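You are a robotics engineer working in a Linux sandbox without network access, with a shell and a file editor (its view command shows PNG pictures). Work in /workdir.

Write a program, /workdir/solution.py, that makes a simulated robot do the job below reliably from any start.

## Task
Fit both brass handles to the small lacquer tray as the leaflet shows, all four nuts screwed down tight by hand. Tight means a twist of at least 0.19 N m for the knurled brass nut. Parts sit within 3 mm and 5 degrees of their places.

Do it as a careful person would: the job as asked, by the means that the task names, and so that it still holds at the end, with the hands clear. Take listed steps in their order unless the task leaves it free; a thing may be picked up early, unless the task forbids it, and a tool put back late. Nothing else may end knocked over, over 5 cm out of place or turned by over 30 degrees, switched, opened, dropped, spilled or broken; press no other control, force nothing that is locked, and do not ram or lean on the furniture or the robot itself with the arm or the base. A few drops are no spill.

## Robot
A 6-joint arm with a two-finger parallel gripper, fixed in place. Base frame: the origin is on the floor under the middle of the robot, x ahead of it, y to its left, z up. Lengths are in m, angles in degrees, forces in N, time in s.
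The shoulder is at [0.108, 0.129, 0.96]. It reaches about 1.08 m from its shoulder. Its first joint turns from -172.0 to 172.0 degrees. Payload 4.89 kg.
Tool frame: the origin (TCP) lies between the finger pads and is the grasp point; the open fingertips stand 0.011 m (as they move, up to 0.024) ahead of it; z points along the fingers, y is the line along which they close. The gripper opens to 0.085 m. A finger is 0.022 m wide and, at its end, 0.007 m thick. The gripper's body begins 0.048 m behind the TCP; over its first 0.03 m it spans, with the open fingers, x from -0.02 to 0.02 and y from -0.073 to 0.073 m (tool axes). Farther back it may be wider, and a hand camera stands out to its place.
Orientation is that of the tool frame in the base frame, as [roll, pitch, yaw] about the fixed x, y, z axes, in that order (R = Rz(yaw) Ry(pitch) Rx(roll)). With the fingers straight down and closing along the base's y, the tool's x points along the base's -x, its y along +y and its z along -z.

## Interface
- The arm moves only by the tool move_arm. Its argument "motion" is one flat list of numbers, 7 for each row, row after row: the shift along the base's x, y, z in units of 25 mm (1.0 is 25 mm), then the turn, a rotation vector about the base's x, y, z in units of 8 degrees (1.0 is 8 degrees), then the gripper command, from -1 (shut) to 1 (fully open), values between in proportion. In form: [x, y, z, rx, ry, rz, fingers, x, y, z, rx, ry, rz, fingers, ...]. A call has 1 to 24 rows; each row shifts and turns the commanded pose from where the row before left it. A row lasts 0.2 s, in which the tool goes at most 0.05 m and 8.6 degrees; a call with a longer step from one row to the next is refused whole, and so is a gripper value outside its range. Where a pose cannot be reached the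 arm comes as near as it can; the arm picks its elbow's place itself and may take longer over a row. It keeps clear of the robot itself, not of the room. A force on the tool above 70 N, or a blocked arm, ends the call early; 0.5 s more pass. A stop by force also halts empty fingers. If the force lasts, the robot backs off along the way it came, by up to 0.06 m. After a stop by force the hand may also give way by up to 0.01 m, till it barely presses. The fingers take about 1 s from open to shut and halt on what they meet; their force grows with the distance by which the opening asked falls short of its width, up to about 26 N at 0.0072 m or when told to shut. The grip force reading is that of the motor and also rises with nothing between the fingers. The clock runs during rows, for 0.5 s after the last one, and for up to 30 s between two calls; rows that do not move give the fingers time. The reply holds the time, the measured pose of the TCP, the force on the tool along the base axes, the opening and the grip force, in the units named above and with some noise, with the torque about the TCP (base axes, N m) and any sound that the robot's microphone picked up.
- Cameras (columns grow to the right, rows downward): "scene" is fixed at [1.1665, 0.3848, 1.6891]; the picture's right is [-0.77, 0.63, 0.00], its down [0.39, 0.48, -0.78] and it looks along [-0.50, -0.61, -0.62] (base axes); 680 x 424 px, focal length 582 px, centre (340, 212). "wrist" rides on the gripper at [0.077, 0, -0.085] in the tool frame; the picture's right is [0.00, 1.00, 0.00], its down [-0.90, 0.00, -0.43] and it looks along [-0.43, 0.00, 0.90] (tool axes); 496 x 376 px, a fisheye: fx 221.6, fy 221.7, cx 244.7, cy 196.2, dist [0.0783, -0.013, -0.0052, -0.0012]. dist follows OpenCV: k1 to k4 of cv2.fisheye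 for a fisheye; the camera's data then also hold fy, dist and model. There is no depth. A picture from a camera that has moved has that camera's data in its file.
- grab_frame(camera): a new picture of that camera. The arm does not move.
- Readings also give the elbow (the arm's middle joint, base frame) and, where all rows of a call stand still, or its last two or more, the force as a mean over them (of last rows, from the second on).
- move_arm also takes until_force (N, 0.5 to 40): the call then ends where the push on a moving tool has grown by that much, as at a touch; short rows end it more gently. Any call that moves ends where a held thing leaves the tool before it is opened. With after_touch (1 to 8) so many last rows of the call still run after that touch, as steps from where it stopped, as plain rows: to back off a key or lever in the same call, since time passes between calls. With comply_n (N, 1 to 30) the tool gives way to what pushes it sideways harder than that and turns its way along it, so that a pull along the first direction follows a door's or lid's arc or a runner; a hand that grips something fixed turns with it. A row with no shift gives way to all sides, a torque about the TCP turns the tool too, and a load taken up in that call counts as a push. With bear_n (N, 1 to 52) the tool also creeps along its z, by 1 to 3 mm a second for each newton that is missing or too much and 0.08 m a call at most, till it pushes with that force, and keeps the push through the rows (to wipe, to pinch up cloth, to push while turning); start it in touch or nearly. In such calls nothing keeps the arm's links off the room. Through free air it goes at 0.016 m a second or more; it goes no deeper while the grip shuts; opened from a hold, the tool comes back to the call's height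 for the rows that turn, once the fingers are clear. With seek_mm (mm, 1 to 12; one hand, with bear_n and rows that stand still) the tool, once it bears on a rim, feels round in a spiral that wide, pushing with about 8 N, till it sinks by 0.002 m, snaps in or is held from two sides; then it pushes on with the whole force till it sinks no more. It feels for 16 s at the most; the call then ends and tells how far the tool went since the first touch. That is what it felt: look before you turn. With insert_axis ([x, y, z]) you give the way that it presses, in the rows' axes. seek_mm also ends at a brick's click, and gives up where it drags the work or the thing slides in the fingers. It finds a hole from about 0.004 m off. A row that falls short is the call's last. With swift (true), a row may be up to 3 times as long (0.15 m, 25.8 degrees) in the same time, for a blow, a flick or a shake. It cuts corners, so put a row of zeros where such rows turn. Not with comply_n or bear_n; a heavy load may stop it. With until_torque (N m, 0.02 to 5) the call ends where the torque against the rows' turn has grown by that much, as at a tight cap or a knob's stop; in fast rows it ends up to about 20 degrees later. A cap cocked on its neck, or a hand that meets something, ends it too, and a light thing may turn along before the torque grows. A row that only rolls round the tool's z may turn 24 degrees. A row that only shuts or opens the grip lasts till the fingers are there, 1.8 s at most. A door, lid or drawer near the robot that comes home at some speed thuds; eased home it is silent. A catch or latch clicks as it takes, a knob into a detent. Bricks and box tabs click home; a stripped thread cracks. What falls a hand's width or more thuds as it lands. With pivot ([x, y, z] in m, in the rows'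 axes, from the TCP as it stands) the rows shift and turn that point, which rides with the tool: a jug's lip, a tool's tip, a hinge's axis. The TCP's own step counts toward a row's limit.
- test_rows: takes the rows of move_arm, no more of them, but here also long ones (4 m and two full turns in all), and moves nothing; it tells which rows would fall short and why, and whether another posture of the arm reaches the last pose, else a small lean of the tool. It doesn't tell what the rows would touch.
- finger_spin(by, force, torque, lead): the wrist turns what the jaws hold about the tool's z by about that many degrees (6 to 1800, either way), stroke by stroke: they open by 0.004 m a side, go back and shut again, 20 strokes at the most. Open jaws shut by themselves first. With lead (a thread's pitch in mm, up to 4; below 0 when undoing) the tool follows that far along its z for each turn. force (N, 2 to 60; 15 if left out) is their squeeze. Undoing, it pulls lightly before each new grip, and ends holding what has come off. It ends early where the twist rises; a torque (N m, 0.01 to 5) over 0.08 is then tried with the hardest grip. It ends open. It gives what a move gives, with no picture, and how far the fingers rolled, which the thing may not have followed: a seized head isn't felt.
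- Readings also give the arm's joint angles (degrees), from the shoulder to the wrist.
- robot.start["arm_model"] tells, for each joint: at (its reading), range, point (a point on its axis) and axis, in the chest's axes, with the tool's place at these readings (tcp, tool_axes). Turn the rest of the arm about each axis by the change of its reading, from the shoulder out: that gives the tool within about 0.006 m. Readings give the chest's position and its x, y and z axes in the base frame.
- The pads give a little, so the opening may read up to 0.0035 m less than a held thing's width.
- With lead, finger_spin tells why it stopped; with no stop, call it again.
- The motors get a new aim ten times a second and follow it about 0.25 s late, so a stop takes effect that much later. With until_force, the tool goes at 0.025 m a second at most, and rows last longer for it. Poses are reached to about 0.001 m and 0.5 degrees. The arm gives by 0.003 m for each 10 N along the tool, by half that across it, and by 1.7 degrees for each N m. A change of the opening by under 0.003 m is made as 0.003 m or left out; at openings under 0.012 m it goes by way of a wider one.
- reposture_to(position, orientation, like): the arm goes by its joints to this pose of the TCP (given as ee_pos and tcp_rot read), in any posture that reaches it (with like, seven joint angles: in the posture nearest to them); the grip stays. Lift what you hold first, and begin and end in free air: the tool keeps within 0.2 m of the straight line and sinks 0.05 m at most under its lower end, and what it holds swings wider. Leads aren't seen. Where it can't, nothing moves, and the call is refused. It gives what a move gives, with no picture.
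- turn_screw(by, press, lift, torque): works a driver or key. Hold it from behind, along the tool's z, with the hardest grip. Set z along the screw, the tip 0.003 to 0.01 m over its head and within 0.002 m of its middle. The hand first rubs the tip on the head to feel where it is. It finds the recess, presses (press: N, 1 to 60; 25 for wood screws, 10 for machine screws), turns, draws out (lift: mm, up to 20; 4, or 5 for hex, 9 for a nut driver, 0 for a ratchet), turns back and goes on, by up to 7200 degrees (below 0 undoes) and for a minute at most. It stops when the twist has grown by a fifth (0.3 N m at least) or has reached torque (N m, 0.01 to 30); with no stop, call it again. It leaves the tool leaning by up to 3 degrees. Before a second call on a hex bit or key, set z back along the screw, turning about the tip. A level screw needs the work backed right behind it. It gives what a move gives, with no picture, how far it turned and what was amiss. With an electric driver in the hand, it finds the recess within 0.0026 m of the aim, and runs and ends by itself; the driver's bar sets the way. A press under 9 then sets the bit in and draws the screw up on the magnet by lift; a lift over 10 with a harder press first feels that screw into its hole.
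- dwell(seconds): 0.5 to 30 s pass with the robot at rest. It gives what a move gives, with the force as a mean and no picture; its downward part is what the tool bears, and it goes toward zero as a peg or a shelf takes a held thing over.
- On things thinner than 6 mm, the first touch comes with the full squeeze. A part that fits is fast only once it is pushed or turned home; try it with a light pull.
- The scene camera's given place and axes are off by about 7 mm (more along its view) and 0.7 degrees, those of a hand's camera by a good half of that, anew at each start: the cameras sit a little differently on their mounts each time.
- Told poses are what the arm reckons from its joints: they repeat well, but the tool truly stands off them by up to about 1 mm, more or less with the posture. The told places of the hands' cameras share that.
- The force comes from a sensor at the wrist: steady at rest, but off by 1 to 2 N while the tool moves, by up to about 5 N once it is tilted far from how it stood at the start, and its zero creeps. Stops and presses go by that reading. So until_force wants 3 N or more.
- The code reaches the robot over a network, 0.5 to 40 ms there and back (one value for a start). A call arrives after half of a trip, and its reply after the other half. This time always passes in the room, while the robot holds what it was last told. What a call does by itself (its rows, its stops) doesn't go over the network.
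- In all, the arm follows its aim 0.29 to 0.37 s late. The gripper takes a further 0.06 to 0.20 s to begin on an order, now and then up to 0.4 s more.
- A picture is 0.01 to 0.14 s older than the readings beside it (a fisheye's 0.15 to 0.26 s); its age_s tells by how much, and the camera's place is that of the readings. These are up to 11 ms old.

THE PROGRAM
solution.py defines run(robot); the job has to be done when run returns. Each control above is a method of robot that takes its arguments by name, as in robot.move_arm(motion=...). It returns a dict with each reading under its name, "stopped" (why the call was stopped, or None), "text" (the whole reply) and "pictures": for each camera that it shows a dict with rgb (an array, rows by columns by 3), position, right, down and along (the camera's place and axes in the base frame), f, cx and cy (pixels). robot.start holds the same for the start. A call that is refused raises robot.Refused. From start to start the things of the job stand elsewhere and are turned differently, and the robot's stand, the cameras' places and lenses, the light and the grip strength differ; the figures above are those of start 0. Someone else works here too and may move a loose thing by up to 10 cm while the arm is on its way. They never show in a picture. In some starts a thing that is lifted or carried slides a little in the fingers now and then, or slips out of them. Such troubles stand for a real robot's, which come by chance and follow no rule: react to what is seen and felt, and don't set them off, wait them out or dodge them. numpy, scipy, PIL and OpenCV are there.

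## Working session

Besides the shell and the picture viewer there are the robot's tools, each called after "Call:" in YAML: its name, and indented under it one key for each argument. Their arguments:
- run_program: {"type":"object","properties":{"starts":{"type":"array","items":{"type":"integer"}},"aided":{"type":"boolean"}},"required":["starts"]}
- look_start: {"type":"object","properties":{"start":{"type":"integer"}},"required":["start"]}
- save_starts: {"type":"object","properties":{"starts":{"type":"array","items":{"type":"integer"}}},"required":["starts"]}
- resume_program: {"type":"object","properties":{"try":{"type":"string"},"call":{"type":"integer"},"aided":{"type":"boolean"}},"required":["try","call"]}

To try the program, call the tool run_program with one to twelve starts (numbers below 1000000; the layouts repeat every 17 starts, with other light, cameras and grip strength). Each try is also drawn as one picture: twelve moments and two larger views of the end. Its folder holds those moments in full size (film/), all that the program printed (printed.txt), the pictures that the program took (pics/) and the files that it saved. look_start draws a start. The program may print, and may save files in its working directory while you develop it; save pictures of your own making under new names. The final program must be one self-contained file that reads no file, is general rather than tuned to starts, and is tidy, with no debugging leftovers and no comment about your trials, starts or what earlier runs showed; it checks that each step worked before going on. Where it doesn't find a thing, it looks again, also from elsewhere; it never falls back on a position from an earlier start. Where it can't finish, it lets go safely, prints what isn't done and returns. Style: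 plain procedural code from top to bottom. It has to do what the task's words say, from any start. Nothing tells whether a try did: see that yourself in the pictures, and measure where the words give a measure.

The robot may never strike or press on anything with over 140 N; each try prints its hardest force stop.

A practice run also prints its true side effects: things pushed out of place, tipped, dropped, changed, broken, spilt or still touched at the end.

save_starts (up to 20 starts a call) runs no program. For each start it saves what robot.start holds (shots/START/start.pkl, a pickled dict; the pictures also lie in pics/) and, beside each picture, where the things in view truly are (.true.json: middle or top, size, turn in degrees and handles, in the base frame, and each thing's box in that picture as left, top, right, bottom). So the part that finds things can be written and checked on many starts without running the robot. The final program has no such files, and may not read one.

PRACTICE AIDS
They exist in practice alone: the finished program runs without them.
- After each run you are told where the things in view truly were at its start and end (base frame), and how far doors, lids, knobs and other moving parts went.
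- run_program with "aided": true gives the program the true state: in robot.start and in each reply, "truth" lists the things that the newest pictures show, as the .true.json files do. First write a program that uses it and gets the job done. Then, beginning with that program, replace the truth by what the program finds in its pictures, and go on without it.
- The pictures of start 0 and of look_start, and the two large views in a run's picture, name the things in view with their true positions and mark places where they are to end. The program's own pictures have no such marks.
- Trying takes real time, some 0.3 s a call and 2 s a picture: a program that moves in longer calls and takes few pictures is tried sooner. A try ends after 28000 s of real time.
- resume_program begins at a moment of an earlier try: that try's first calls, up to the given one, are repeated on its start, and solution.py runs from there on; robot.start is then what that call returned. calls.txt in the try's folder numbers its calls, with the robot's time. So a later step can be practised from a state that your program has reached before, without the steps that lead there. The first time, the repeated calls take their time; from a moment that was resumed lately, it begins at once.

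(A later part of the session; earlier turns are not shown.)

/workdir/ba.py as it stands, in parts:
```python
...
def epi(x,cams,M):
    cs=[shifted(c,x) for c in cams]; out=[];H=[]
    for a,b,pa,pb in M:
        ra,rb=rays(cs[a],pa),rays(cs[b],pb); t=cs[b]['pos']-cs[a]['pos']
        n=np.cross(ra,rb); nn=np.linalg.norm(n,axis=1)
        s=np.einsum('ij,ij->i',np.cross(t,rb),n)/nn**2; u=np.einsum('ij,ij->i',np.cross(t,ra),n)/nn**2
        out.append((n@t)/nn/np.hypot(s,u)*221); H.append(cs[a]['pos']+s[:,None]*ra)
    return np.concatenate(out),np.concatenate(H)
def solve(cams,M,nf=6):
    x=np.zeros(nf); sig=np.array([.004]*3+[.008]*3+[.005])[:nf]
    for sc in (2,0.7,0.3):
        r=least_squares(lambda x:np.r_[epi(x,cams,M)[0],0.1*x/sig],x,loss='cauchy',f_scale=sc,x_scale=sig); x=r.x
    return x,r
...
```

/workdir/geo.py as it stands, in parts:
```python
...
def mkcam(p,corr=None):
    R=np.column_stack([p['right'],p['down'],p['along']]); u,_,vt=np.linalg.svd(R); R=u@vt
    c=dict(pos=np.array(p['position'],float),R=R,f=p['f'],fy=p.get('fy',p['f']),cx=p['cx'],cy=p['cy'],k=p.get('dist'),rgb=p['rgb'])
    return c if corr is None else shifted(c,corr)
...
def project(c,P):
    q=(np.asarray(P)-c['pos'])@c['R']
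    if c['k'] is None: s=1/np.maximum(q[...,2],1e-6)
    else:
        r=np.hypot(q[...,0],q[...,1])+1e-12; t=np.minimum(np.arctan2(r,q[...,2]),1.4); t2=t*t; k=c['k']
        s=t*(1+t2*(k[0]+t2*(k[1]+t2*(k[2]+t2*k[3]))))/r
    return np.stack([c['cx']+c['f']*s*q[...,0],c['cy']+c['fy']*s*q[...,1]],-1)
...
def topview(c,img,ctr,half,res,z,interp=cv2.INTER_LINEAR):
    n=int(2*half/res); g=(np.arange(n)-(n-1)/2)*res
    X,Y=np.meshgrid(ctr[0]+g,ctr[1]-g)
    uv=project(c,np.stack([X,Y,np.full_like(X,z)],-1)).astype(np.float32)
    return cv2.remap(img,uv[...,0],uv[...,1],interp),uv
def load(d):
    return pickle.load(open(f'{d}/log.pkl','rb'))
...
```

View /workdir/a.png

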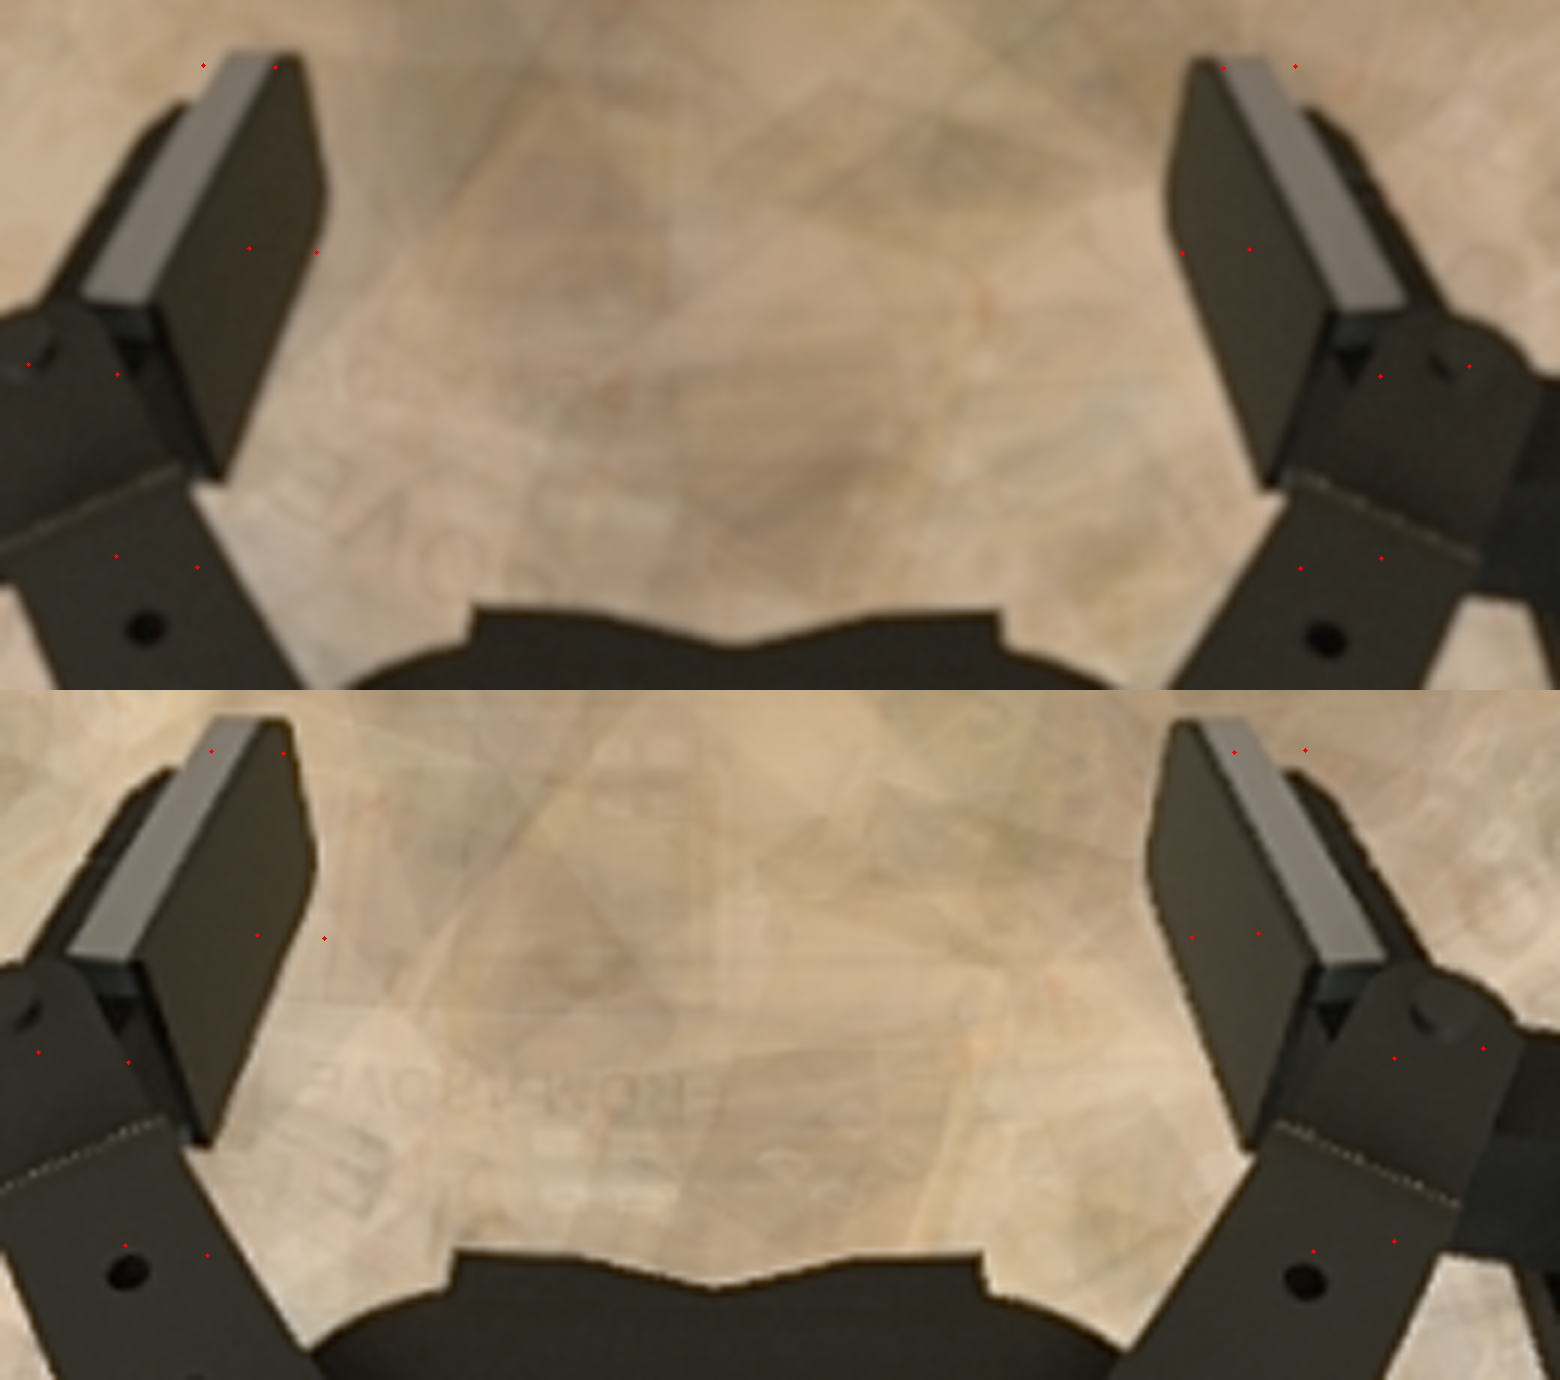

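```bash
cd /workdir; cat > ba2.py <<'EOF'
from geo import *
import sys,time
def clear(uv):
    u,v=uv[...,0],uv[...,1]
    return (np.hypot(u-245,v-196)<225)&(v>4)&((v<216)|((abs(u-245)<55)&(v<305)))
def tracks(cams,ctr,z=0.765,half=0.33,res=0.001,h=11,reach=28):
    tops=[];oks=[];uvs=[]
    for c in cams:
        g=np.log(c['rgb'].astype(np.float32).mean(2)+20)
        top,uv=topview(c,g,ctr,half,res,z,cv2.INTER_CUBIC)
        tops.append(cv2.GaussianBlur(top,(0,0),1.0)-cv2.GaussianBlur(top,(0,0),5)); uvs.append(uv)
        oks.append(cv2.erode(clear(uv).astype(np.uint8),np.ones((2*h+1,2*h+1)),borderValue=0))
    out=[]
    for a in range(len(cams)):
        m=oks[a].copy(); e=h+reach+1; m[:e]=0;m[-e:]=0;m[:,:e]=0;m[:,-e:]=0
        pts=cv2.goodFeaturesToTrack(tops[a],250,0.0005,10,mask=m,blockSize=13)
        for x,y in pts[:,0].astype(int):
            T=tops[a][y-h:y+h+1,x-h:x+h+1]
            for b in range(a+1,len(cams)):
                if not oks[b][y,x]: continue
                s=cv2.matchTemplate(tops[b][y-e+1:y+e,x-e+1:x+e],T,cv2.TM_CCOEFF_NORMED)
                j,i=np.unravel_index(s.argmax(),s.shape)
                if s[j,i]<0.85 or min(i,j)==0 or max(i,j)==2*reach: continue
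                w=s[j-1:j+2,i-1:i+2]
                gr=np.array([w[1,2]-w[1,0],w[2,1]-w[0,1]])/2
                xy=(w[2,2]+w[0,0]-w[0,2]-w[2,0])/4
                H=-np.array([[w[1,2]+w[1,0]-2*w[1,1],xy],[xy,w[2,1]+w[0,1]-2*w[1,1]]])
                if np.linalg.eigvalsh(H)[0]<0.025: continue
                d=np.linalg.solve(H,gr)+[x+i-reach,y+j-reach]
                out.append((a,b,*uvs[a][y,x],*cv2.getRectSubPix(uvs[b][...,0].copy(),(1,1),tuple(d))[0],*cv2.getRectSubPix(uvs[b][...,1].copy(),(1,1),tuple(d))[0],s[j,i]))
    out=np.array(out); M=[]
    for a,b in {(int(o[0]),int(o[1])) for o in out}:
        k=(out[:,0]==a)&(out[:,1]==b); M.append((a,b,out[k,2:4],out[k,4:6]))
    return M
import ba
if __name__=='__main__':
  T=np.array([[0,-.902,-.431],[1,0,0],[0,-.431,.902]])
  for d in sys.argv[1:]:
    L=load(d)['log']
    for tags,nf in ((('survey',),6),(('survey','high','tiltv'),6),(('part','bars'),6),(('survey','high','tiltv','part','bars'),6),(('survey','high','tiltv','part','bars'),7)):
        cams=[mkcam(l['pic']) for l in L if l['tag'] in tags]
        t0=time.time()
        if nf==6: M=tracks(cams,L[2]['r']['ee_pos'])
        x,r=ba.solve(cams,M,nf); e,H=ba.epi(x,cams,M); ok=abs(e)<0.6
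        h=H[ok,2]; hh,ed=np.histogram(h,np.arange(.745,.785,.001))
        print(d[-7:],tags,len(e),ok.sum(),'t',(T@x[:3]*1000).round(2),'rot',np.degrees(x[3:6]).round(2),x[6:].round(4),'mad',np.median(abs(e)).round(2),'z',ed[hh.argmax()].round(3),round(time.time()-t0,1))
        if len(tags)==3:
            print([(m[0],m[1],len(m[2]),round(float(np.median(ba.epi(x,cams,[m])[0])),2),round(float(np.median(abs(ba.epi(x,cams,[m])[0]-np.median(ba.epi(x,cams,[m])[0])))),2)) for m in sorted(M,key=lambda m:m[:2])])
EOF
python3 ba2.py runs/004_start0 runs/004_start2 runs/004_start14
```

```text
_start0 ('survey',) 116 86 t [ 0.23  1.75 -6.  ] rot [ 0.2  -0.32 -0.62] [] mad 0.18 z 0.768 0.5
_start0 ('survey', 'high', 'tiltv') 305 250 t [ 1.39  1.43 -8.53] rot [-0.03 -0.31 -0.19] [] mad 0.16 z 0.771 0.9
[(0, 1, 21, -0.08, 0.08), (0, 2, 32, 0.02, 0.08), (0, 3, 29, 0.03, 0.24), (0, 4, 17, 0.13, 0.12), (0, 5, 18, 0.01, 0.16), (1, 2, 21, -0.09, 0.24), (1, 3, 17, -0.15, 0.1), (1, 4, 11, 0.11, 0.31), (1, 5, 17, -0.05, 0.11), (2, 3, 24, 0.07, 0.15), (2, 4, 18, 0.14, 0.11), (2, 5, 28, -0.01, 0.16), (3, 4, 25, -0.1, 0.26), (3, 5, 17, -0.08, 0.08), (4, 5, 10, 0.09, 0.12)]
_start0 ('part', 'bars') 978 833 t [  2.18   1.48 -11.29] rot [ 0.01 -0.39 -0.13] [] mad 0.19 z 0.77 5.1
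_start0 ('survey', 'high', 'tiltv', 'part', 'bars') 2254 1884 t [ 2.38  1.21 -8.93] rot [-0.07 -0.3  -0.11] [] mad 0.2 z 0.768 9.4
_start0 ('survey', 'high', 'tiltv', 'part', 'bars') 2254 1884 t [ 2.5   1.16 -9.38] rot [-0.05 -0.29 -0.11] [0.002] mad 0.21 z 0.768 5.1
_start2 ('survey',) 123 99 t [-0.22  3.1  -3.46] rot [ 0.19 -0.14  0.29] [] mad 0.18 z 0.76 0.5
_start2 ('survey', 'high', 'tiltv') 316 269 t [-0.63  1.92 -9.81] rot [ 0.12  0.16 -0.06] [] mad 0.18 z 0.769 1.0
[(0, 1, 26, -0.07, 0.13), (0, 2, 27, -0.06, 0.12), (0, 3, 33, -0.03, 0.25), (0, 4, 19, 0.06, 0.12), (0, 5, 20, 0.07, 0.13), (1, 2, 19, -0.18, 0.11), (1, 3, 24, -0.12, 0.11), (1, 4, 15, -0.02, 0.24), (1, 5, 15, -0.02, 0.06), (2, 3, 24, 0.06, 0.18), (2, 4, 16, 0.23, 0.15), (2, 5, 30, -0.01, 0.11), (3, 4, 25, -0.28, 0.2), (3, 5, 12, -0.04, 0.22), (4, 5, 11, 0.14, 0.26)]
_start2 ('part', 'bars') 965 839 t [ 0.17  2.03 -1.77] rot [ 0.07  0.1  -0.06] [] mad 0.15 z 0.759 4.5
_start2 ('survey', 'high', 'tiltv', 'part', 'bars') 2247 1896 t [  0.31   1.89 -10.28] rot [ 0.03  0.15 -0.04] [] mad 0.18 z 0.768 8.8
_start2 ('survey', 'high', 'tiltv', 'part', 'bars') 2247 1896 t [  0.46   1.81 -10.75] rot [ 0.05  0.17 -0.05] [0.0023] mad 0.17 z 0.768 5.3
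start14 ('survey',) 101 83 t [-3.23  2.09  0.3 ] rot [-0.28 -0.11  0.24] [] mad 0.18 z 0.761 0.5
start14 ('survey', 'high', 'tiltv') 299 259 t [-3.09  1.75 -4.59] rot [-0.41 -0.07  0.44] [] mad 0.18 z 0.784 0.9
[(0, 1, 24, 0.04, 0.07), (0, 2, 28, -0.07, 0.15), (0, 3, 25, 0.11, 0.24), (0, 4, 22, 0.01, 0.2), (0, 5, 23, 0.0, 0.08), (1, 2, 15, 0.16, 0.13), (1, 3, 16, -0.05, 0.08), (1, 4, 12, 0.07, 0.15), (1, 5, 12, 0.09, 0.11), (2, 3, 19, -0.12, 0.26), (2, 4, 17, -0.01, 0.14), (2, 5, 31, -0.02, 0.12), (3, 4, 22, -0.26, 0.27), (3, 5, 18, 0.08, 0.32), (4, 5, 15, 0.01, 0.26)]
start14 ('part', 'bars') 863 717 t [ -2.33   1.77 -13.22] rot [-0.44 -0.11  0.33] [] mad 0.19 z 0.775 4.7
start14 ('survey', 'high', 'tiltv', 'part', 'bars') 2001 1692 t [-2.09  1.4  -5.18] rot [-0.52 -0.    0.35] [] mad 0.2 z 0.767 8.9
start14 ('survey', 'high', 'tiltv', 'part', 'bars') 2001 1692 t [-1.96  1.36 -5.6 ] rot [-0.5   0.01  0.35] [0.0021] mad 0.2 z 0.767 4.7
```

```bash
cd /workdir; cat > t.py <<'EOF'
from geo import *
import ba,ba2
from scipy.ndimage import map_coordinates,gaussian_filter1d
def edges(c,g,P,D,O,reach):
    u=project(c,P); t=project(c,P+1e-4*D)-u; n=np.stack([-t[:,1],t[:,0]],1); n/=np.linalg.norm(n,axis=1)[:,None]
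    n*=np.sign(np.sum(n*(project(c,P+1e-4*O)-u),1))[:,None]
    s=np.arange(-reach,reach+.01,.1)
    q=u[:,None]+s[None,:,None]*n[:,None]
    v=map_coordinates(g,[q[...,1],q[...,0]],order=1)
    gr=gaussian_filter1d(v,6,axis=1,order=1)
    return u+s[gr.argmax(1)][:,None]*n,n,gr.max(1)*10
for d in (0,2,14):
    L=load(f'runs/004_start{d}')['log']
    cams=[mkcam(l['pic']) for l in L if l['tag'] in ('survey','high','tiltv','part','bars')]
    try: x=np.load(f'cal{d}.npy')
    except: x,_=ba.solve(cams,ba2.tracks(cams,L[2]['r']['ee_pos'])); np.save(f'cal{d}.npy',x)
    tr=[t for t in L[-1]['truth'] if 'lacq' in t['name']][0]
    p=np.array([tr['centre'][0],tr['centre'][1],np.radians(tr['yaw']),.796,.18,.12])
    cs=[mkcam(l['pic'],x) for l in L if l['tag'] in('tray','stud')]
    uv=[];dd=[];oo=[]
    for t in np.linspace(-.95,.95,40):
        for s in(-1,1):
            uv+=[(t,s),(s,t)];dd+=[(1,0,0),(0,1,0)];oo+=[(0,s,0),(s,0,0)]
    uv,dd,oo=map(np.array,(uv,dd,oo))
    def pts(p):
        R=Rot.from_euler('z',p[2]).as_matrix()
        return np.c_[uv*p[4:6],np.zeros(len(uv))]@R.T+[p[0],p[1],p[3]],dd@R.T,oo@R.T
    for reach in (8,4,3):
        ob=[]
        for c in cs:
            P,D,O=pts(p); q,n,st=edges(c,c['rgb'][...,0].astype(float),P,D,O,reach)
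            ok=ba2.clear(q)&(np.sum((P-c['pos'])*O,1)>0)&(st>12)
            ob.append((q,n,ok))
        f=lambda p:[np.sum((project(c,pts(p)[0])-q)*n,1)[ok] for c,(q,n,ok) in zip(cs,ob)]
        p=least_squares(lambda p:np.concatenate(f(p)),p,loss='cauchy',f_scale=.4,x_scale=.001).x
    print(d,tr['centre'],tr['yaw'],p.round(4),np.degrees(p[2]).round(2),[ (len(e),round(np.median(e),2),round(np.median(abs(e)),2)) for e in f(p) if len(e)])
    if d==0:
        R=Rot.from_euler('z',p[2]).as_matrix(); ims=[]
        for c in cs[2:]:
            k=min([R@[a*.163,b*.103,0]+[p[0],p[1],.858] for a in(-1,1) for b in(-1,1)],key=lambda q:np.linalg.norm(q-c['pos']))
            g=(np.arange(200)-99.5)*.0001; X,Y=np.meshgrid(g,-g)
            u=project(c,np.stack([X,Y,0*X],-1)@R.T+k).astype(np.float32)
            im=cv2.remap(c['rgb'][...,::-1].copy(),u[...,0],u[...,1],cv2.INTER_CUBIC)
            cv2.circle(im,(100,100),30,(0,0,255),1); ims.append(im); print(R.T@(k-[p[0],p[1],0]))
        cv2.imwrite('a.png',np.vstack([np.hstack(ims[0::2]),np.hstack(ims[1::2])]))
EOF
python3 t.py
```

```text
0 [0.326, -0.442, 0.809] -175.0 [ 0.3263 -0.4414 -3.0487  0.7976  0.1796  0.1197] -174.68 [(153, np.float64(-0.02), np.float64(0.11)), (136, np.float64(-0.1), np.float64(0.19)), (68, np.float64(-0.01), np.float64(0.14)), (12, np.float64(-0.21), np.float64(0.21)), (27, np.float64(-0.0), np.float64(0.2)), (28, np.float64(0.09), np.float64(0.19)), (38, np.float64(0.39), np.float64(0.39)), (64, np.float64(0.2), np.float64(0.2))]
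[0.163 0.103 0.858]
[0.163 0.103 0.858]
[ 0.163 -0.103  0.858]
[ 0.163 -0.103  0.858]
[-0.163 -0.103  0.858]
[-0.163 -0.103  0.858]
[-0.163  0.103  0.858]
[-0.163  0.103  0.858]
2 [0.195, -0.495, 0.809] 8.0 [ 0.1943 -0.4946  0.1347  0.7975  0.1797  0.1196] 7.72 [(150, np.float64(-0.09), np.float64(0.11)), (135, np.float64(0.0), np.float64(0.19)), (29, np.float64(0.1), np.float64(0.2)), (43, np.float64(0.11), np.float64(0.19)), (67, np.float64(0.0), np.float64(0.2)), (67, np.float64(0.02), np.float64(0.11)), (12, np.float64(0.12), np.float64(0.12)), (40, np.float64(-0.09), np.float64(0.1)), (40, np.float64(0.0), np.float64(0.1))]
14 [0.167, -0.436, 0.809] -175.0 [ 0.1667 -0.4353 -3.0507  0.7973  0.1793  0.1195] -174.79 [(159, np.float64(-0.08), np.float64(0.11)), (137, np.float64(-0.08), np.float64(0.12)), (65, np.float64(0.12), np.float64(0.22)), (12, np.float64(0.02), np.float64(0.07)), (69, np.float64(-0.01), np.float64(0.1)), (69, np.float64(-0.01), np.float64(0.1)), (69, np.float64(-0.0), np.float64(0.1)), (69, np.float64(-0.0), np.float64(0.1)), (40, np.float64(0.21), np.float64(0.21)), (65, np.float64(0.2), np.float64(0.21))]
```

View /workdir/a.png

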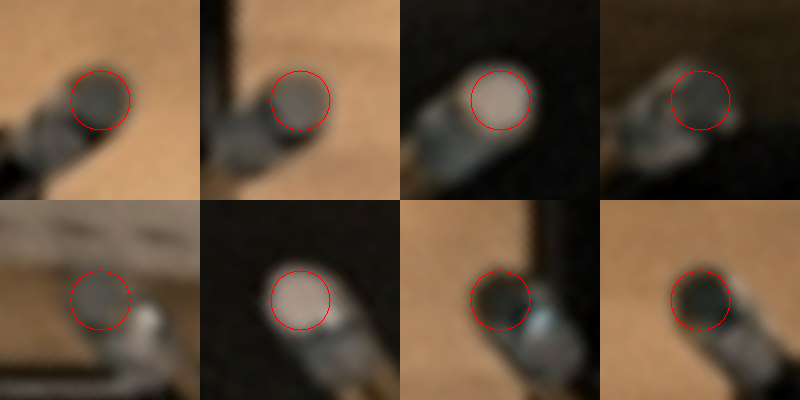

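```bash
cd /workdir
cat > lib1.py <<'EOF'
import numpy as np, time, pickle
from scipy.spatial.transform import Rotation as Rot
def down(yaw,tilt=0):
    return Rot.from_euler('xyz',[180,0,yaw],degrees=True).as_matrix()@Rot.from_euler('y',tilt,degrees=True).as_matrix()
S={'g':1}
def pose(r):
    return np.array(r['ee_pos']), Rot.from_euler('xyz',r['tcp_rot'],degrees=True).as_matrix()
def rows(p0,R0,p,R,g,step=0.045,astep=8.0,n=None):
    d=np.array(p)-p0; w=Rot.from_matrix(R@R0.T).as_rotvec(degrees=True)
    n=n or max(1,int(np.ceil(max(np.linalg.norm(d)/step,np.linalg.norm(w)/astep))))
    return [list(d/n/0.025)+list(w/n/8)+[g] for _ in range(n)]
def show(tag,r):
    S['r']=r
    ex=[l for l in r['text'].split('\n') if not l.startswith(('t:','ee_pos','tcp_rot','ft_','opening','grasp_f','joint','elbow','chest'))]
    print(tag,r['t'],r['ee_pos'],r['tcp_rot'],r['ft_force'],r['ft_torque'],r['opening'],r['grasp_force'],' | '.join(ex))
    return r
def call(robot,tag,rr,**kw):
    for i in range(0,len(rr),24):
        r=robot.move_arm(motion=[float(x) for q in rr[i:i+24] for x in q],**kw)
    S['r']=r
    return show(tag,r) if tag else r
def G(w): return 2*w/0.085-1
def go(robot,p,R=None,g=None,tag='',step=0.045,hold=0,**kw):
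    p0,R0=pose(S['r'])
    if g is not None:S['g']=g
    return call(robot,tag,rows(p0,R0,p,R0 if R is None else R,S['g'],step)+[[0]*6+[S['g']]]*hold,**kw)
def fine(robot,p,R,g=None,tag=''):
    go(robot,p,R,g,hold=2); return go(robot,p,R,g,tag,hold=2)
def grip(robot,g,tag='grip'):
    S['g']=g; return call(robot,tag,[[0]*6+[g]])
def still(robot,n,tag,**kw): return call(robot,tag,[[0]*6+[S['g']]]*n,**kw)
def snap(robot,cam='wrist'):
    return robot.grab_frame(camera=cam)
def P(): return np.array(S['r']['ee_pos'])
EOF
cat lib1.py > solution.py; cat >> solution.py <<'EOF'
def run(robot):
    S['r']=robot.start
    a=np.radians(-174.68+180); e1=np.array([np.cos(a),np.sin(a)]); e2=np.array([-e1[1],e1[0]]); c=np.array([.3263,-.4414])
    st=[c+.163*e1+.103*e2,c+.163*e1-.103*e2,c-.163*e1+.103*e2]
    go(robot,[.7,-.39,.92],down(90),G(.04),'a')
    for i in range(3): still(robot,1,'zero')
    for (q,y),s,off in zip((([.716,-.389],90),([.737,-.470],0),([.701,-.477],0)),st,(0,.0012,.003)):
        go(robot,[*q,.9],down(y),G(.036))
        fine(robot,[*q,.84],down(y),tag='above')
        go(robot,[*q,.802],down(y),tag='down',step=.01,hold=1)
        grip(robot,-1); snap(robot)
        go(robot,[*q,.92],down(y),tag='lift')
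        t=s+[off,0]
        go(robot,[*t,.92],down(90))
        fine(robot,[*t,.897],down(90),tag='over'); snap(robot)
        r=go(robot,[*t,.825],down(90),tag='insert',step=.004,until_force=4)
        if r['ee_pos'][2]>.84:
            still(robot,2,'seek',bear_n=8,seek_mm=5)
            r=go(robot,[*P()[:2],.825],down(90),tag='insert2',step=.004,until_force=4)
        snap(robot)
        grip(robot,G(.036),'open')
        go(robot,[*P()[:2],.92],down(90)); snap(robot)
    # bar
    q=[.601,-.432]
    go(robot,[*q,.92],down(90),G(.04))
    fine(robot,[*q,.83],down(90),tag='above bar')
    go(robot,[*q,.797],down(90),tag='down',step=.01,hold=1)
    grip(robot,-1); snap(robot)
    go(robot,[*q,.92],down(90),tag='lift',hold=3); snap(robot)
    t=c+.163*e1; y=90+np.degrees(a)
    go(robot,[*t,.92],down(y))
    fine(robot,[*t,.882],down(y),tag='over'); snap(robot)
    r=go(robot,[*t,.85],down(y),tag='insert',step=.004,until_force=4); snap(robot)
    if r['ee_pos'][2]>.868:
        still(robot,2,'seek',bear_n=8,seek_mm=4)
        r=go(robot,[*P()[:2],.85],None,tag='insert2',step=.004,until_force=4); snap(robot)
    grip(robot,G(.04),'open')
    go(robot,[*P()[:2],.93],down(90)); snap(robot)
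    # nut
    q=[.768,-.403]
    go(robot,[*q,.93],down(90),G(.045))
    fine(robot,[*q,.83],down(90),tag='above nut')
    go(robot,[*q,.7945],down(90),tag='down',step=.01,hold=1)
    grip(robot,-1); snap(robot)
    go(robot,[*q,.93],down(90),tag='lift',hold=3)
    t=st[0]
    go(robot,[*t,.93],down(90))
    fine(robot,[*t,.89],down(90),tag='over'); snap(robot)
    r=go(robot,[*t,.87],down(90),tag='touch',step=.002,until_force=4); snap(robot)
    for i in range(2):
        show('spin',robot.finger_spin(by=1440,lead=1.0,torque=0.25)); snap(robot)
    go(robot,[*P()[:2],.93],down(90),G(.045)); snap(robot); snap(robot,'scene')
EOF
```

```text
(no output)
```

Call:
run_program:
  starts: [0]

```text
start 0: the program ran to its end; ended at 209 s after 98 calls; force stops 0; side effects: none; picture: runs/007_start0/film.png
truly, at the start (base frame, m): small lacquer tray middle [0.326, -0.442, 0.809], turned -175.0 degrees; brass post middle [0.737, -0.47, 0.788], turned 90.0 degrees; brass post middle [0.737, -0.279, 0.768], turned 5.0 degrees; brass post middle [0.716, -0.389, 0.788], turned 35.0 degrees; brass post middle [0.701, -0.477, 0.788], turned 56.0 degrees; brass handle bar middle [0.655, -0.432, 0.783], turned 180.0 degrees; brass handle bar middle [0.601, -0.432, 0.783], turned 180.0 degrees; knurled brass nut middle [0.801, -0.303, 0.775], turned 25.0 degrees; knurled brass nut middle [0.768, -0.403, 0.78], turned 0.0 degrees; knurled brass nut middle [0.806, -0.471, 0.775], turned -157.0 degrees; knurled brass nut middle [0.768, -0.519, 0.78], turned 0.0 degrees
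truly, at the end (base frame, m): small lacquer tray middle [0.324, -0.441, 0.809], turned -174.0 degrees; brass post middle [0.497, -0.527, 0.82], turned -180.0 degrees; brass post middle [0.737, -0.279, 0.768], turned 5.0 degrees; brass post middle [0.475, -0.321, 0.82], turned 22.0 degrees; brass post middle [0.162, -0.347, 0.82], turned 149.0 degrees; brass handle bar middle [0.658, -0.435, 0.783], turned 179.0 degrees; brass handle bar middle [0.485, -0.424, 0.845], turned -174.0 degrees; knurled brass nut middle [0.797, -0.308, 0.772], turned 27.0 degrees; knurled brass nut middle [0.475, -0.322, 0.867], turned 117.0 degrees; knurled brass nut middle [0.806, -0.472, 0.775], turned -155.0 degrees; knurled brass nut middle [0.769, -0.525, 0.78], turned -1.0 degrees; handle parts board middle [0.688, -0.436, 0.77], turned 179.0 degrees; left table drawer middle [0.7, -0.46, 0.65], slid to 0.0 (shut 0.0, open 0.33); tray leaflet middle [0.377, -0.696, 0.893], turned -180.0 degrees; television remote middle [0.68, -0.669, 0.772], turned 90.0 degrees
truly, parts that move: left table drawer slides from 0 (shut) to 330 (open) mm: 0 at the start, 0 to 0 on the way, 0 at the end; remote power key slides from 0 (shut) to 2 (open) mm: -0 at the start, -0 to -0 on the way, -0 at the end; remote channel key slides from 0 (shut) to 2 (open) mm: -0 at the start, -0 to -0 on the way, -0 at the end; remote louder key slides from 0 (shut) to 2 (open) mm: -0 at the start, -0 to -0 on the way, -0 at the end; remote mute key slides from 0 (shut) to 2 (open) mm: -0 at the start, -0 to -0 on the way, -0 at the end; remote quieter key slides from 0 (shut) to 2 (open) mm: -0 at the start, -0 to -0 on the way, -0 at the end; right table drawer slides from 0 (shut) to 330 (open) mm: 0 at the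 start, 0 to 0 on the way, 0 at the end
.03, -0.01] 0.018 25.7 mean force: [0.1, 0.01, -2.71]
over 120.6 [0.4889, -0.4263, 0.8824] [180.0, 0.2, 95.1] [0.9, -0.4, -3.1] [0.03, 0.12, 0.01] 0.018 25.7 mean force: [0.82, -0.11, -3.22]
insert 121.9 [0.4889, -0.4265, 0.8771] [179.7, 0.0, 95.1] [0.1, 0.2, -2.3] [-0.1, 0.05, 0.01] 0.018 25.6 stopped in row 4: the force on the tool changed by as much as was asked; the commanded pose now lies on the row's line, as far along as the tool got
seek 130.3 [0.4875, -0.4227, 0.8684] [-180.0, -2.9, 94.6] [0.2, -0.1, -2.0] [-0.05, 0.03, 0.03] 0.018 26.3 mean force: [0.18, -0.22, 3.65] | the tool went since the first touch: [-0.0012, 0.0039, -0.0086] | stopped in row 2: it sank and bears again, or is held from two sides; the commanded pose is now the measured one
insert2 131.3 [0.4874, -0.4228, 0.8684] [-180.0, -2.9, 94.6] [0.5, -0.3, -2.9] [-0.03, 0.07, 0.02] 0.018 25.9 stopped in row 2: the force on the tool changed by as much as was asked; the commanded pose now lies on the row's line, as far along as the tool got
open 132.6 [0.4874, -0.4229, 0.8684] [-180.0, -2.9, 94.6] [0.2, -0.7, -0.4] [0.08, 0.04, 0.03] 0.0404 0.2 mean force: [0.53, -0.5, -0.62]
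above nut 138.7 [0.7684, -0.403, 0.8301] [179.9, 0.0, 90.1] [0.1, -0.2, 0.2] [0.03, 0.03, 0.02] 0.0452 0.1 mean force: [0.22, 0.18, 0.02]
down 140.4 [0.768, -0.4025, 0.7942] [179.9, 0.0, 89.6] [0.1, 0.1, 0.1] [-0.01, 0.03, 0.01] 0.0452 0.1 
grip 141.8 [0.7681, -0.4025, 0.7945] [179.9, 0.0, 89.6] [0.4, -0.3, 0.3] [0.04, 0.04, 0.01] 0.0256 25.3 mean force: [0.29, -0.15, 0.37]
lift 143.9 [0.7676, -0.4029, 0.9299] [179.9, 0.0, 90.1] [0.1, 0.0, -1.2] [-0.02, 0.03, 0.0] 0.0256 26.0 mean force: [0.17, 0.06, -0.88]
over 148.6 [0.4797, -0.325, 0.8932] [-179.9, 0.4, 89.7] [0.8, -4.4, 13.2] [-0.09, 0.17, 0.08] 0.0256 26.1 mean force: [0.48, -4.36, 12.96]
touch 149.7 [0.4795, -0.3237, 0.8933] [-179.7, 0.3, 89.6] [0.4, -1.4, 1.4] [-0.04, 0.04, 0.04] 0.0256 25.3 stopped in row 3: the force on the tool changed by as much as was asked; the commanded pose now lies on the row's line, as far along as the tool got
spin 204.1 [0.4777, -0.3218, 0.9029] [-179.9, -0.6, 159.4] [0.4, -0.1, 0.0] [0.01, 0.05, -0.01] 0.0 20.6 mean force: [-0.03, 0.52, 1.97] | fingers rolled: 650.0 | strokes: 5 | stopped: the grip shut on nothing
spin 206.3 [0.4777, -0.3218, 0.9029] [-179.9, -0.6, 159.4] [0.0, 0.0, -0.1] [-0.01, -0.01, -0.01] 0.0 21.3 mean force: [0.15, 0.1, -0.25] | fingers rolled: 0.0 | strokes: 0 | stopped: the jaws are shut, and hold nothing
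```

```bash
cd /workdir; cat runs/007*/printed.txt | head -30
```

```text
a 3.1 [0.699, -0.3901, 0.92] [-179.9, -0.4, 90.1] [0.1, -0.7, 0.0] [0.1, 0.01, 0.02] 0.0404 0.0 
zero 3.9 [0.699, -0.39, 0.9199] [-180.0, -0.3, 90.2] [0.1, -0.1, 0.0] [0.02, 0.02, 0.02] 0.0404 0.1 mean force: [0.05, -0.39, 0.27]
zero 4.8 [0.699, -0.3899, 0.92] [-180.0, -0.3, 90.2] [-0.2, -0.4, 0.3] [0.06, -0.02, 0.02] 0.0404 0.1 mean force: [0.04, -0.38, 0.22]
zero 5.6 [0.699, -0.3899, 0.92] [-180.0, -0.3, 90.2] [-0.2, -0.4, 0.4] [0.06, -0.02, 0.02] 0.0404 0.1 mean force: [0.05, -0.42, 0.17]
above 9.8 [0.7155, -0.3892, 0.8402] [179.9, -0.2, 90.2] [0.0, -0.3, 0.2] [0.03, 0.0, 0.01] 0.0364 0.1 mean force: [0.24, -0.32, 0.15]
down 11.4 [0.7165, -0.3885, 0.8021] [179.9, -0.2, 89.7] [0.4, -0.3, 0.3] [0.04, 0.06, 0.0] 0.0364 0.0 
grip 12.8 [0.7166, -0.3885, 0.8022] [179.9, -0.2, 89.7] [0.6, -0.5, 0.4] [0.06, 0.07, 0.0] 0.0176 25.7 mean force: [0.5, -0.46, 0.31]
lift 14.1 [0.7159, -0.3898, 0.9202] [180.0, 0.4, 90.2] [0.4, -0.3, -1.1] [0.02, 0.04, 0.0] 0.0176 26.0 
over 18.4 [0.4798, -0.3238, 0.8969] [180.0, 0.0, 90.3] [0.0, -0.5, -0.2] [0.04, -0.01, 0.03] 0.0176 26.2 mean force: [0.18, -0.45, -0.42]
insert 19.7 [0.4791, -0.3238, 0.8911] [180.0, 0.0, 90.3] [-0.5, -0.4, -0.2] [0.04, 0.07, -0.01] 0.0176 25.7 stopped in row 3: the force on the tool changed by as much as was asked; the commanded pose now lies on the row's line, as far along as the tool got
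seek 41.1 [0.4756, -0.3209, 0.8303] [179.9, 0.0, 89.6] [1.8, -0.8, 8.3] [0.1, 0.09, -0.01] 0.0164 25.9 mean force: [0.32, -0.03, 5.48] | the tool went since the first touch: [-0.0036, 0.003, -0.0042]
insert2 42.2 [0.4756, -0.3209, 0.8303] [179.9, -0.1, 89.6] [0.8, -1.0, 1.3] [0.11, 0.07, 0.0] 0.0164 26.0 stopped in row 2: the force on the tool changed by as much as was asked; the commanded pose now lies on the row's line, as far along as the tool got
open 43.5 [0.4747, -0.32, 0.8302] [-180.0, -0.1, 89.6] [0.4, -0.6, 0.1] [0.07, 0.03, 0.01] 0.036 0.1 mean force: [0.81, -0.81, -0.05]
above 50.3 [0.7369, -0.4703, 0.8402] [179.8, 0.0, 0.3] [0.5, 0.0, -0.2] [-0.02, 0.08, 0.02] 0.036 0.1 mean force: [0.48, -0.01, -0.27]
down 51.9 [0.7369, -0.4694, 0.8022] [179.8, 0.0, -0.2] [0.4, 0.2, 0.0] [-0.01, 0.06, 0.01] 0.036 0.1 
grip 53.4 [0.7368, -0.4694, 0.8023] [179.8, 0.0, -0.2] [0.5, -0.1, 0.1] [0.03, 0.09, 0.0] 0.018 25.7 mean force: [0.45, -0.01, -0.01]
lift 54.6 [0.737, -0.4707, 0.9201] [-179.7, -0.2, 0.3] [0.2, -0.5, -1.1] [0.06, 0.03, 0.0] 0.018 25.7 
over 60.2 [0.4994, -0.5285, 0.8968] [180.0, 0.3, 90.2] [0.3, 0.2, -1.1] [-0.04, 0.03, 0.0] 0.018 25.7 mean force: [0.28, 0.03, -0.96]
insert 61.4 [0.4994, -0.5286, 0.8924] [180.0, 0.3, 90.2] [1.0, -0.5, 0.3] [0.02, 0.09, 0.02] 0.018 25.6 stopped in row 3: the force on the tool changed by as much as was asked; the commanded pose now lies on the row's line, as far along as the tool got
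seek 69.4 [0.4967, -0.5269, 0.8346] [-179.7, 0.3, 90.2] [0.3, -0.3, 1.2] [0.0, -0.01, 0.0] 0.018 25.4 mean force: [-0.19, 0.02, 3.25] | the tool went since the first touch: [-0.0026, 0.0014, -0.0577] | stopped in row 2: it sank and bears again, or is held from two sides; the commanded pose is now the measured one
insert2 70.4 [0.4967, -0.5269, 0.8346] [-179.6, 0.3, 90.2] [0.4, -0.5, 0.3] [0.01, 0.01, 0.01] 0.018 26.0 stopped in row 2: the force on the tool changed by as much as was asked; the commanded pose now lies on the row's line, as far along as the tool got
open 71.7 [0.4968, -0.5269, 0.8346] [-179.6, 0.3, 90.2] [0.3, -0.4, 0.2] [0.04, 0.02, 0.01] 0.036 0.0 mean force: [0.19, -0.23, 0.21]
above 78.5 [0.7008, -0.4776, 0.8398] [-179.8, -0.2, 0.2] [0.4, -0.3, 0.2] [0.03, 0.07, 0.01] 0.036 0.1 mean force: [0.55, -0.27, 0.23]
down 80.1 [0.7005, -0.4764, 0.8019] [179.9, 0.2, 0.2] [0.3, -0.1, -0.2] [-0.01, 0.06, 0.02] 0.036 0.1 
grip 81.6 [0.7004, -0.476, 0.8037] [180.0, 0.2, 0.2] [-1.5, 1.6, 3.6] [0.13, 0.02, 0.03] 0.0176 25.5 mean force: [-0.9, 1.7, 2.68]
lift 82.8 [0.7014, -0.4772, 0.9186] [-179.9, -0.3, -0.3] [0.6, 0.2, -1.1] [-0.04, 0.08, -0.02] 0.0176 25.8 
over 88.6 [0.1578, -0.3537, 0.8968] [179.7, 0.0, 89.7] [-0.1, -0.1, -0.6] [0.01, -0.01, -0.01] 0.0176 25.4 mean force: [-0.09, -0.19, -0.82]
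insert 89.7 [0.1575, -0.3543, 0.8932] [179.7, 0.0, 89.8] [1.0, 0.2, -0.7] [-0.04, 0.14, 0.03] 0.0168 25.6 stopped in row 3: the force on the tool changed by as much as was asked; the commanded pose now lies on the row's line, as far along as the tool got
seek 103.1 [0.1608, -0.3504, 0.882] [-180.0, 0.1, 90.2] [-0.2, 0.2, 0.2] [-0.03, -0.01, 0.01] 0.0168 25.5 mean force: [0.41, 0.17, 6.96] | the tool went since the first touch: [0.0034, 0.0041, -0.011] | stopped in row 2: it sank and bears again, or is held from two sides; the commanded pose is now the measured one
insert2 104.0 [0.1608, -0.3505, 0.882] [-180.0, 0.1, 90.2] [0.3, 0.4, 1.1] [-0.06, 0.03, 0.02] 0.0168 25.8 stopped in row 2: the force on the tool changed by as much as was asked; the commanded pose now lies on the row's line, as far along as the tool got
```

```bash
cd /workdir; sed -n 31,42p runs/007*/printed.txt; ls runs/007*/pics/*.png | wc -l; f=($(ls runs/007*/pics/*wrist.png)); python3 - <<'EOF'
import cv2,glob,numpy as np
fs=sorted(glob.glob('/workdir/runs/007*/pics/*wrist.png'))[1:]
ims=[]
for f in fs:
    im=cv2.resize(cv2.imread(f)[170:300,190:300],None,fx=2.2,fy=2.2,interpolation=cv2.INTER_CUBIC)
    cv2.putText(im,f[-13:-10],(3,14),0,.5,(0,255,255),1); ims.append(im)
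while len(ims)%6: ims.append(ims[0]*0)
cv2.imwrite('/workdir/a.png',np.vstack([np.hstack(ims[i:i+6]) for i in range(0,len(ims),6)]))
EOF
```

```text
open 105.3 [0.1608, -0.3505, 0.882] [-180.0, 0.1, 90.2] [0.2, 0.0, 0.0] [-0.02, 0.04, 0.0] 0.036 0.1 mean force: [0.07, 0.03, 0.2]
above bar 111.9 [0.6014, -0.4322, 0.8307] [-179.9, -0.2, 90.2] [0.1, -0.4, 0.2] [0.06, 0.01, 0.02] 0.04 0.1 mean force: [0.17, -0.3, -0.13]
down 113.5 [0.601, -0.4314, 0.7967] [179.7, 0.1, 89.7] [-0.2, -0.5, 0.3] [0.07, -0.01, 0.02] 0.04 0.0 
grip 115.0 [0.6011, -0.4314, 0.7969] [179.7, 0.1, 89.7] [0.9, 0.1, 0.9] [0.04, -0.06, 0.0] 0.018 25.8 mean force: [0.62, -0.21, 0.53]
lift 116.8 [0.6004, -0.4323, 0.9197] [-179.7, 0.3, 90.2] [0.3, -0.1, -3.0] [0.01, 0.03, -0.01] 0.018 25.7 mean force: [0.1, 0.01, -2.71]
over 120.6 [0.4889, -0.4263, 0.8824] [180.0, 0.2, 95.1] [0.9, -0.4, -3.1] [0.03, 0.12, 0.01] 0.018 25.7 mean force: [0.82, -0.11, -3.22]
insert 121.9 [0.4889, -0.4265, 0.8771] [179.7, 0.0, 95.1] [0.1, 0.2, -2.3] [-0.1, 0.05, 0.01] 0.018 25.6 stopped in row 4: the force on the tool changed by as much as was asked; the commanded pose now lies on the row's line, as far along as the tool got
seek 130.3 [0.4875, -0.4227, 0.8684] [-180.0, -2.9, 94.6] [0.2, -0.1, -2.0] [-0.05, 0.03, 0.03] 0.018 26.3 mean force: [0.18, -0.22, 3.65] | the tool went since the first touch: [-0.0012, 0.0039, -0.0086] | stopped in row 2: it sank and bears again, or is held from two sides; the commanded pose is now the measured one
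insert2 131.3 [0.4874, -0.4228, 0.8684] [-180.0, -2.9, 94.6] [0.5, -0.3, -2.9] [-0.03, 0.07, 0.02] 0.018 25.9 stopped in row 2: the force on the tool changed by as much as was asked; the commanded pose now lies on the row's line, as far along as the tool got
open 132.6 [0.4874, -0.4229, 0.8684] [-180.0, -2.9, 94.6] [0.2, -0.7, -0.4] [0.08, 0.04, 0.03] 0.0404 0.2 mean force: [0.53, -0.5, -0.62]
above nut 138.7 [0.7684, -0.403, 0.8301] [179.9, 0.0, 90.1] [0.1, -0.2, 0.2] [0.03, 0.03, 0.02] 0.0452 0.1 mean force: [0.22, 0.18, 0.02]
down 140.4 [0.768, -0.4025, 0.7942] [179.9, 0.0, 89.6] [0.1, 0.1, 0.1] [-0.01, 0.03, 0.01] 0.0452 0.1 
27
```

View /workdir/a.png

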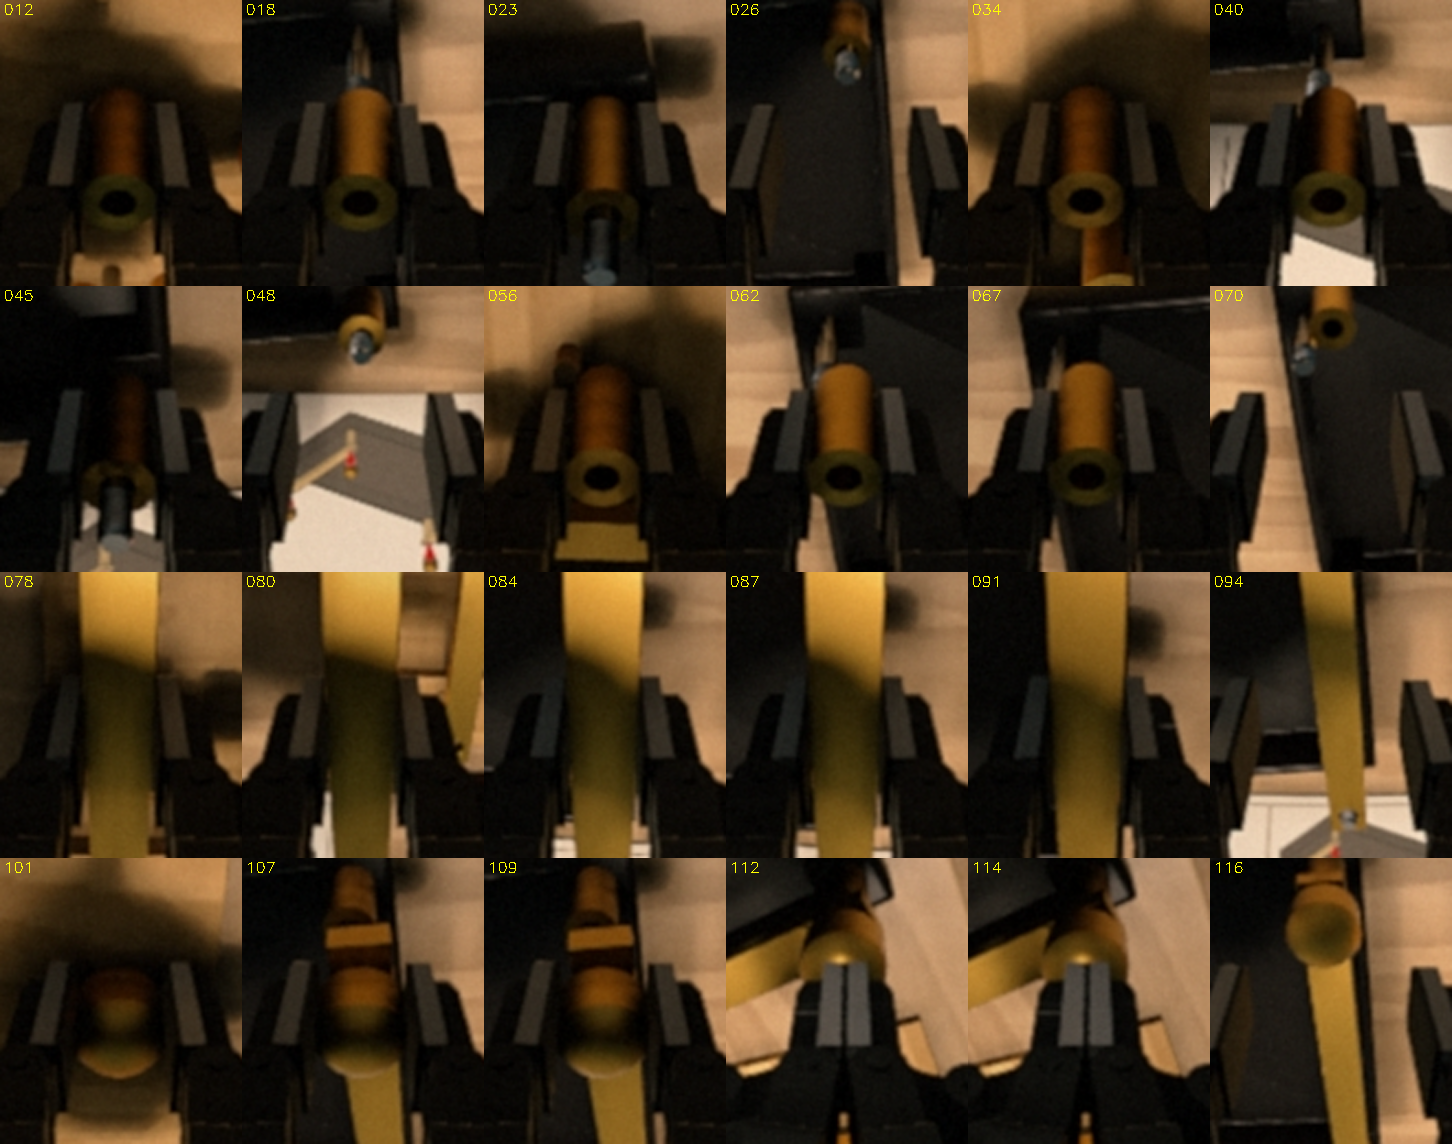

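```bash
cd /workdir
cat lib1.py > solution.py; cat >> solution.py <<'EOF'
def run(robot):
    S['r']=robot.start
    go(robot,[.48,-.33,.95],down(90),G(.04))
    go(robot,[.48,-.33,.92],down(90),G(.04),hold=3)
    p0=P(); cmd=np.zeros(3)
    def step(d,n=1):
        r=call(robot,'',[[*(np.array(d)/25/n),0,0,0,S['g']]]*n+[[0]*6+[S['g']]]*2)
        cmd[:]+=d
        print('cmd',cmd.round(2),'err',((P()-p0)*1000-cmd).round(1),r['tcp_rot'],r['joint angles'])
    for d in [(0,0,0)]+[(.4,0,0)]*4+[(-.4,0,0)]*6+[(0,.4,0)]*4+[(0,-.4,0)]*6: step(d)
    print('vertical')
    for d in [(0,0,-5),(0,0,-5),(0,0,10),(0,0,-5),(0.5,0,-2),(0.5,0,-2),(-1,0,-2),(0,.5,-2),(0,-1,-2),(0,0,15),(0,0,-5),(0,0,-5),(0,0,-5),(0,0,-20)]: step(d,2)
    show('d',robot.dwell(seconds=3)); print((P()-p0)*1000-cmd)
EOF
```

```text
(no output)
```

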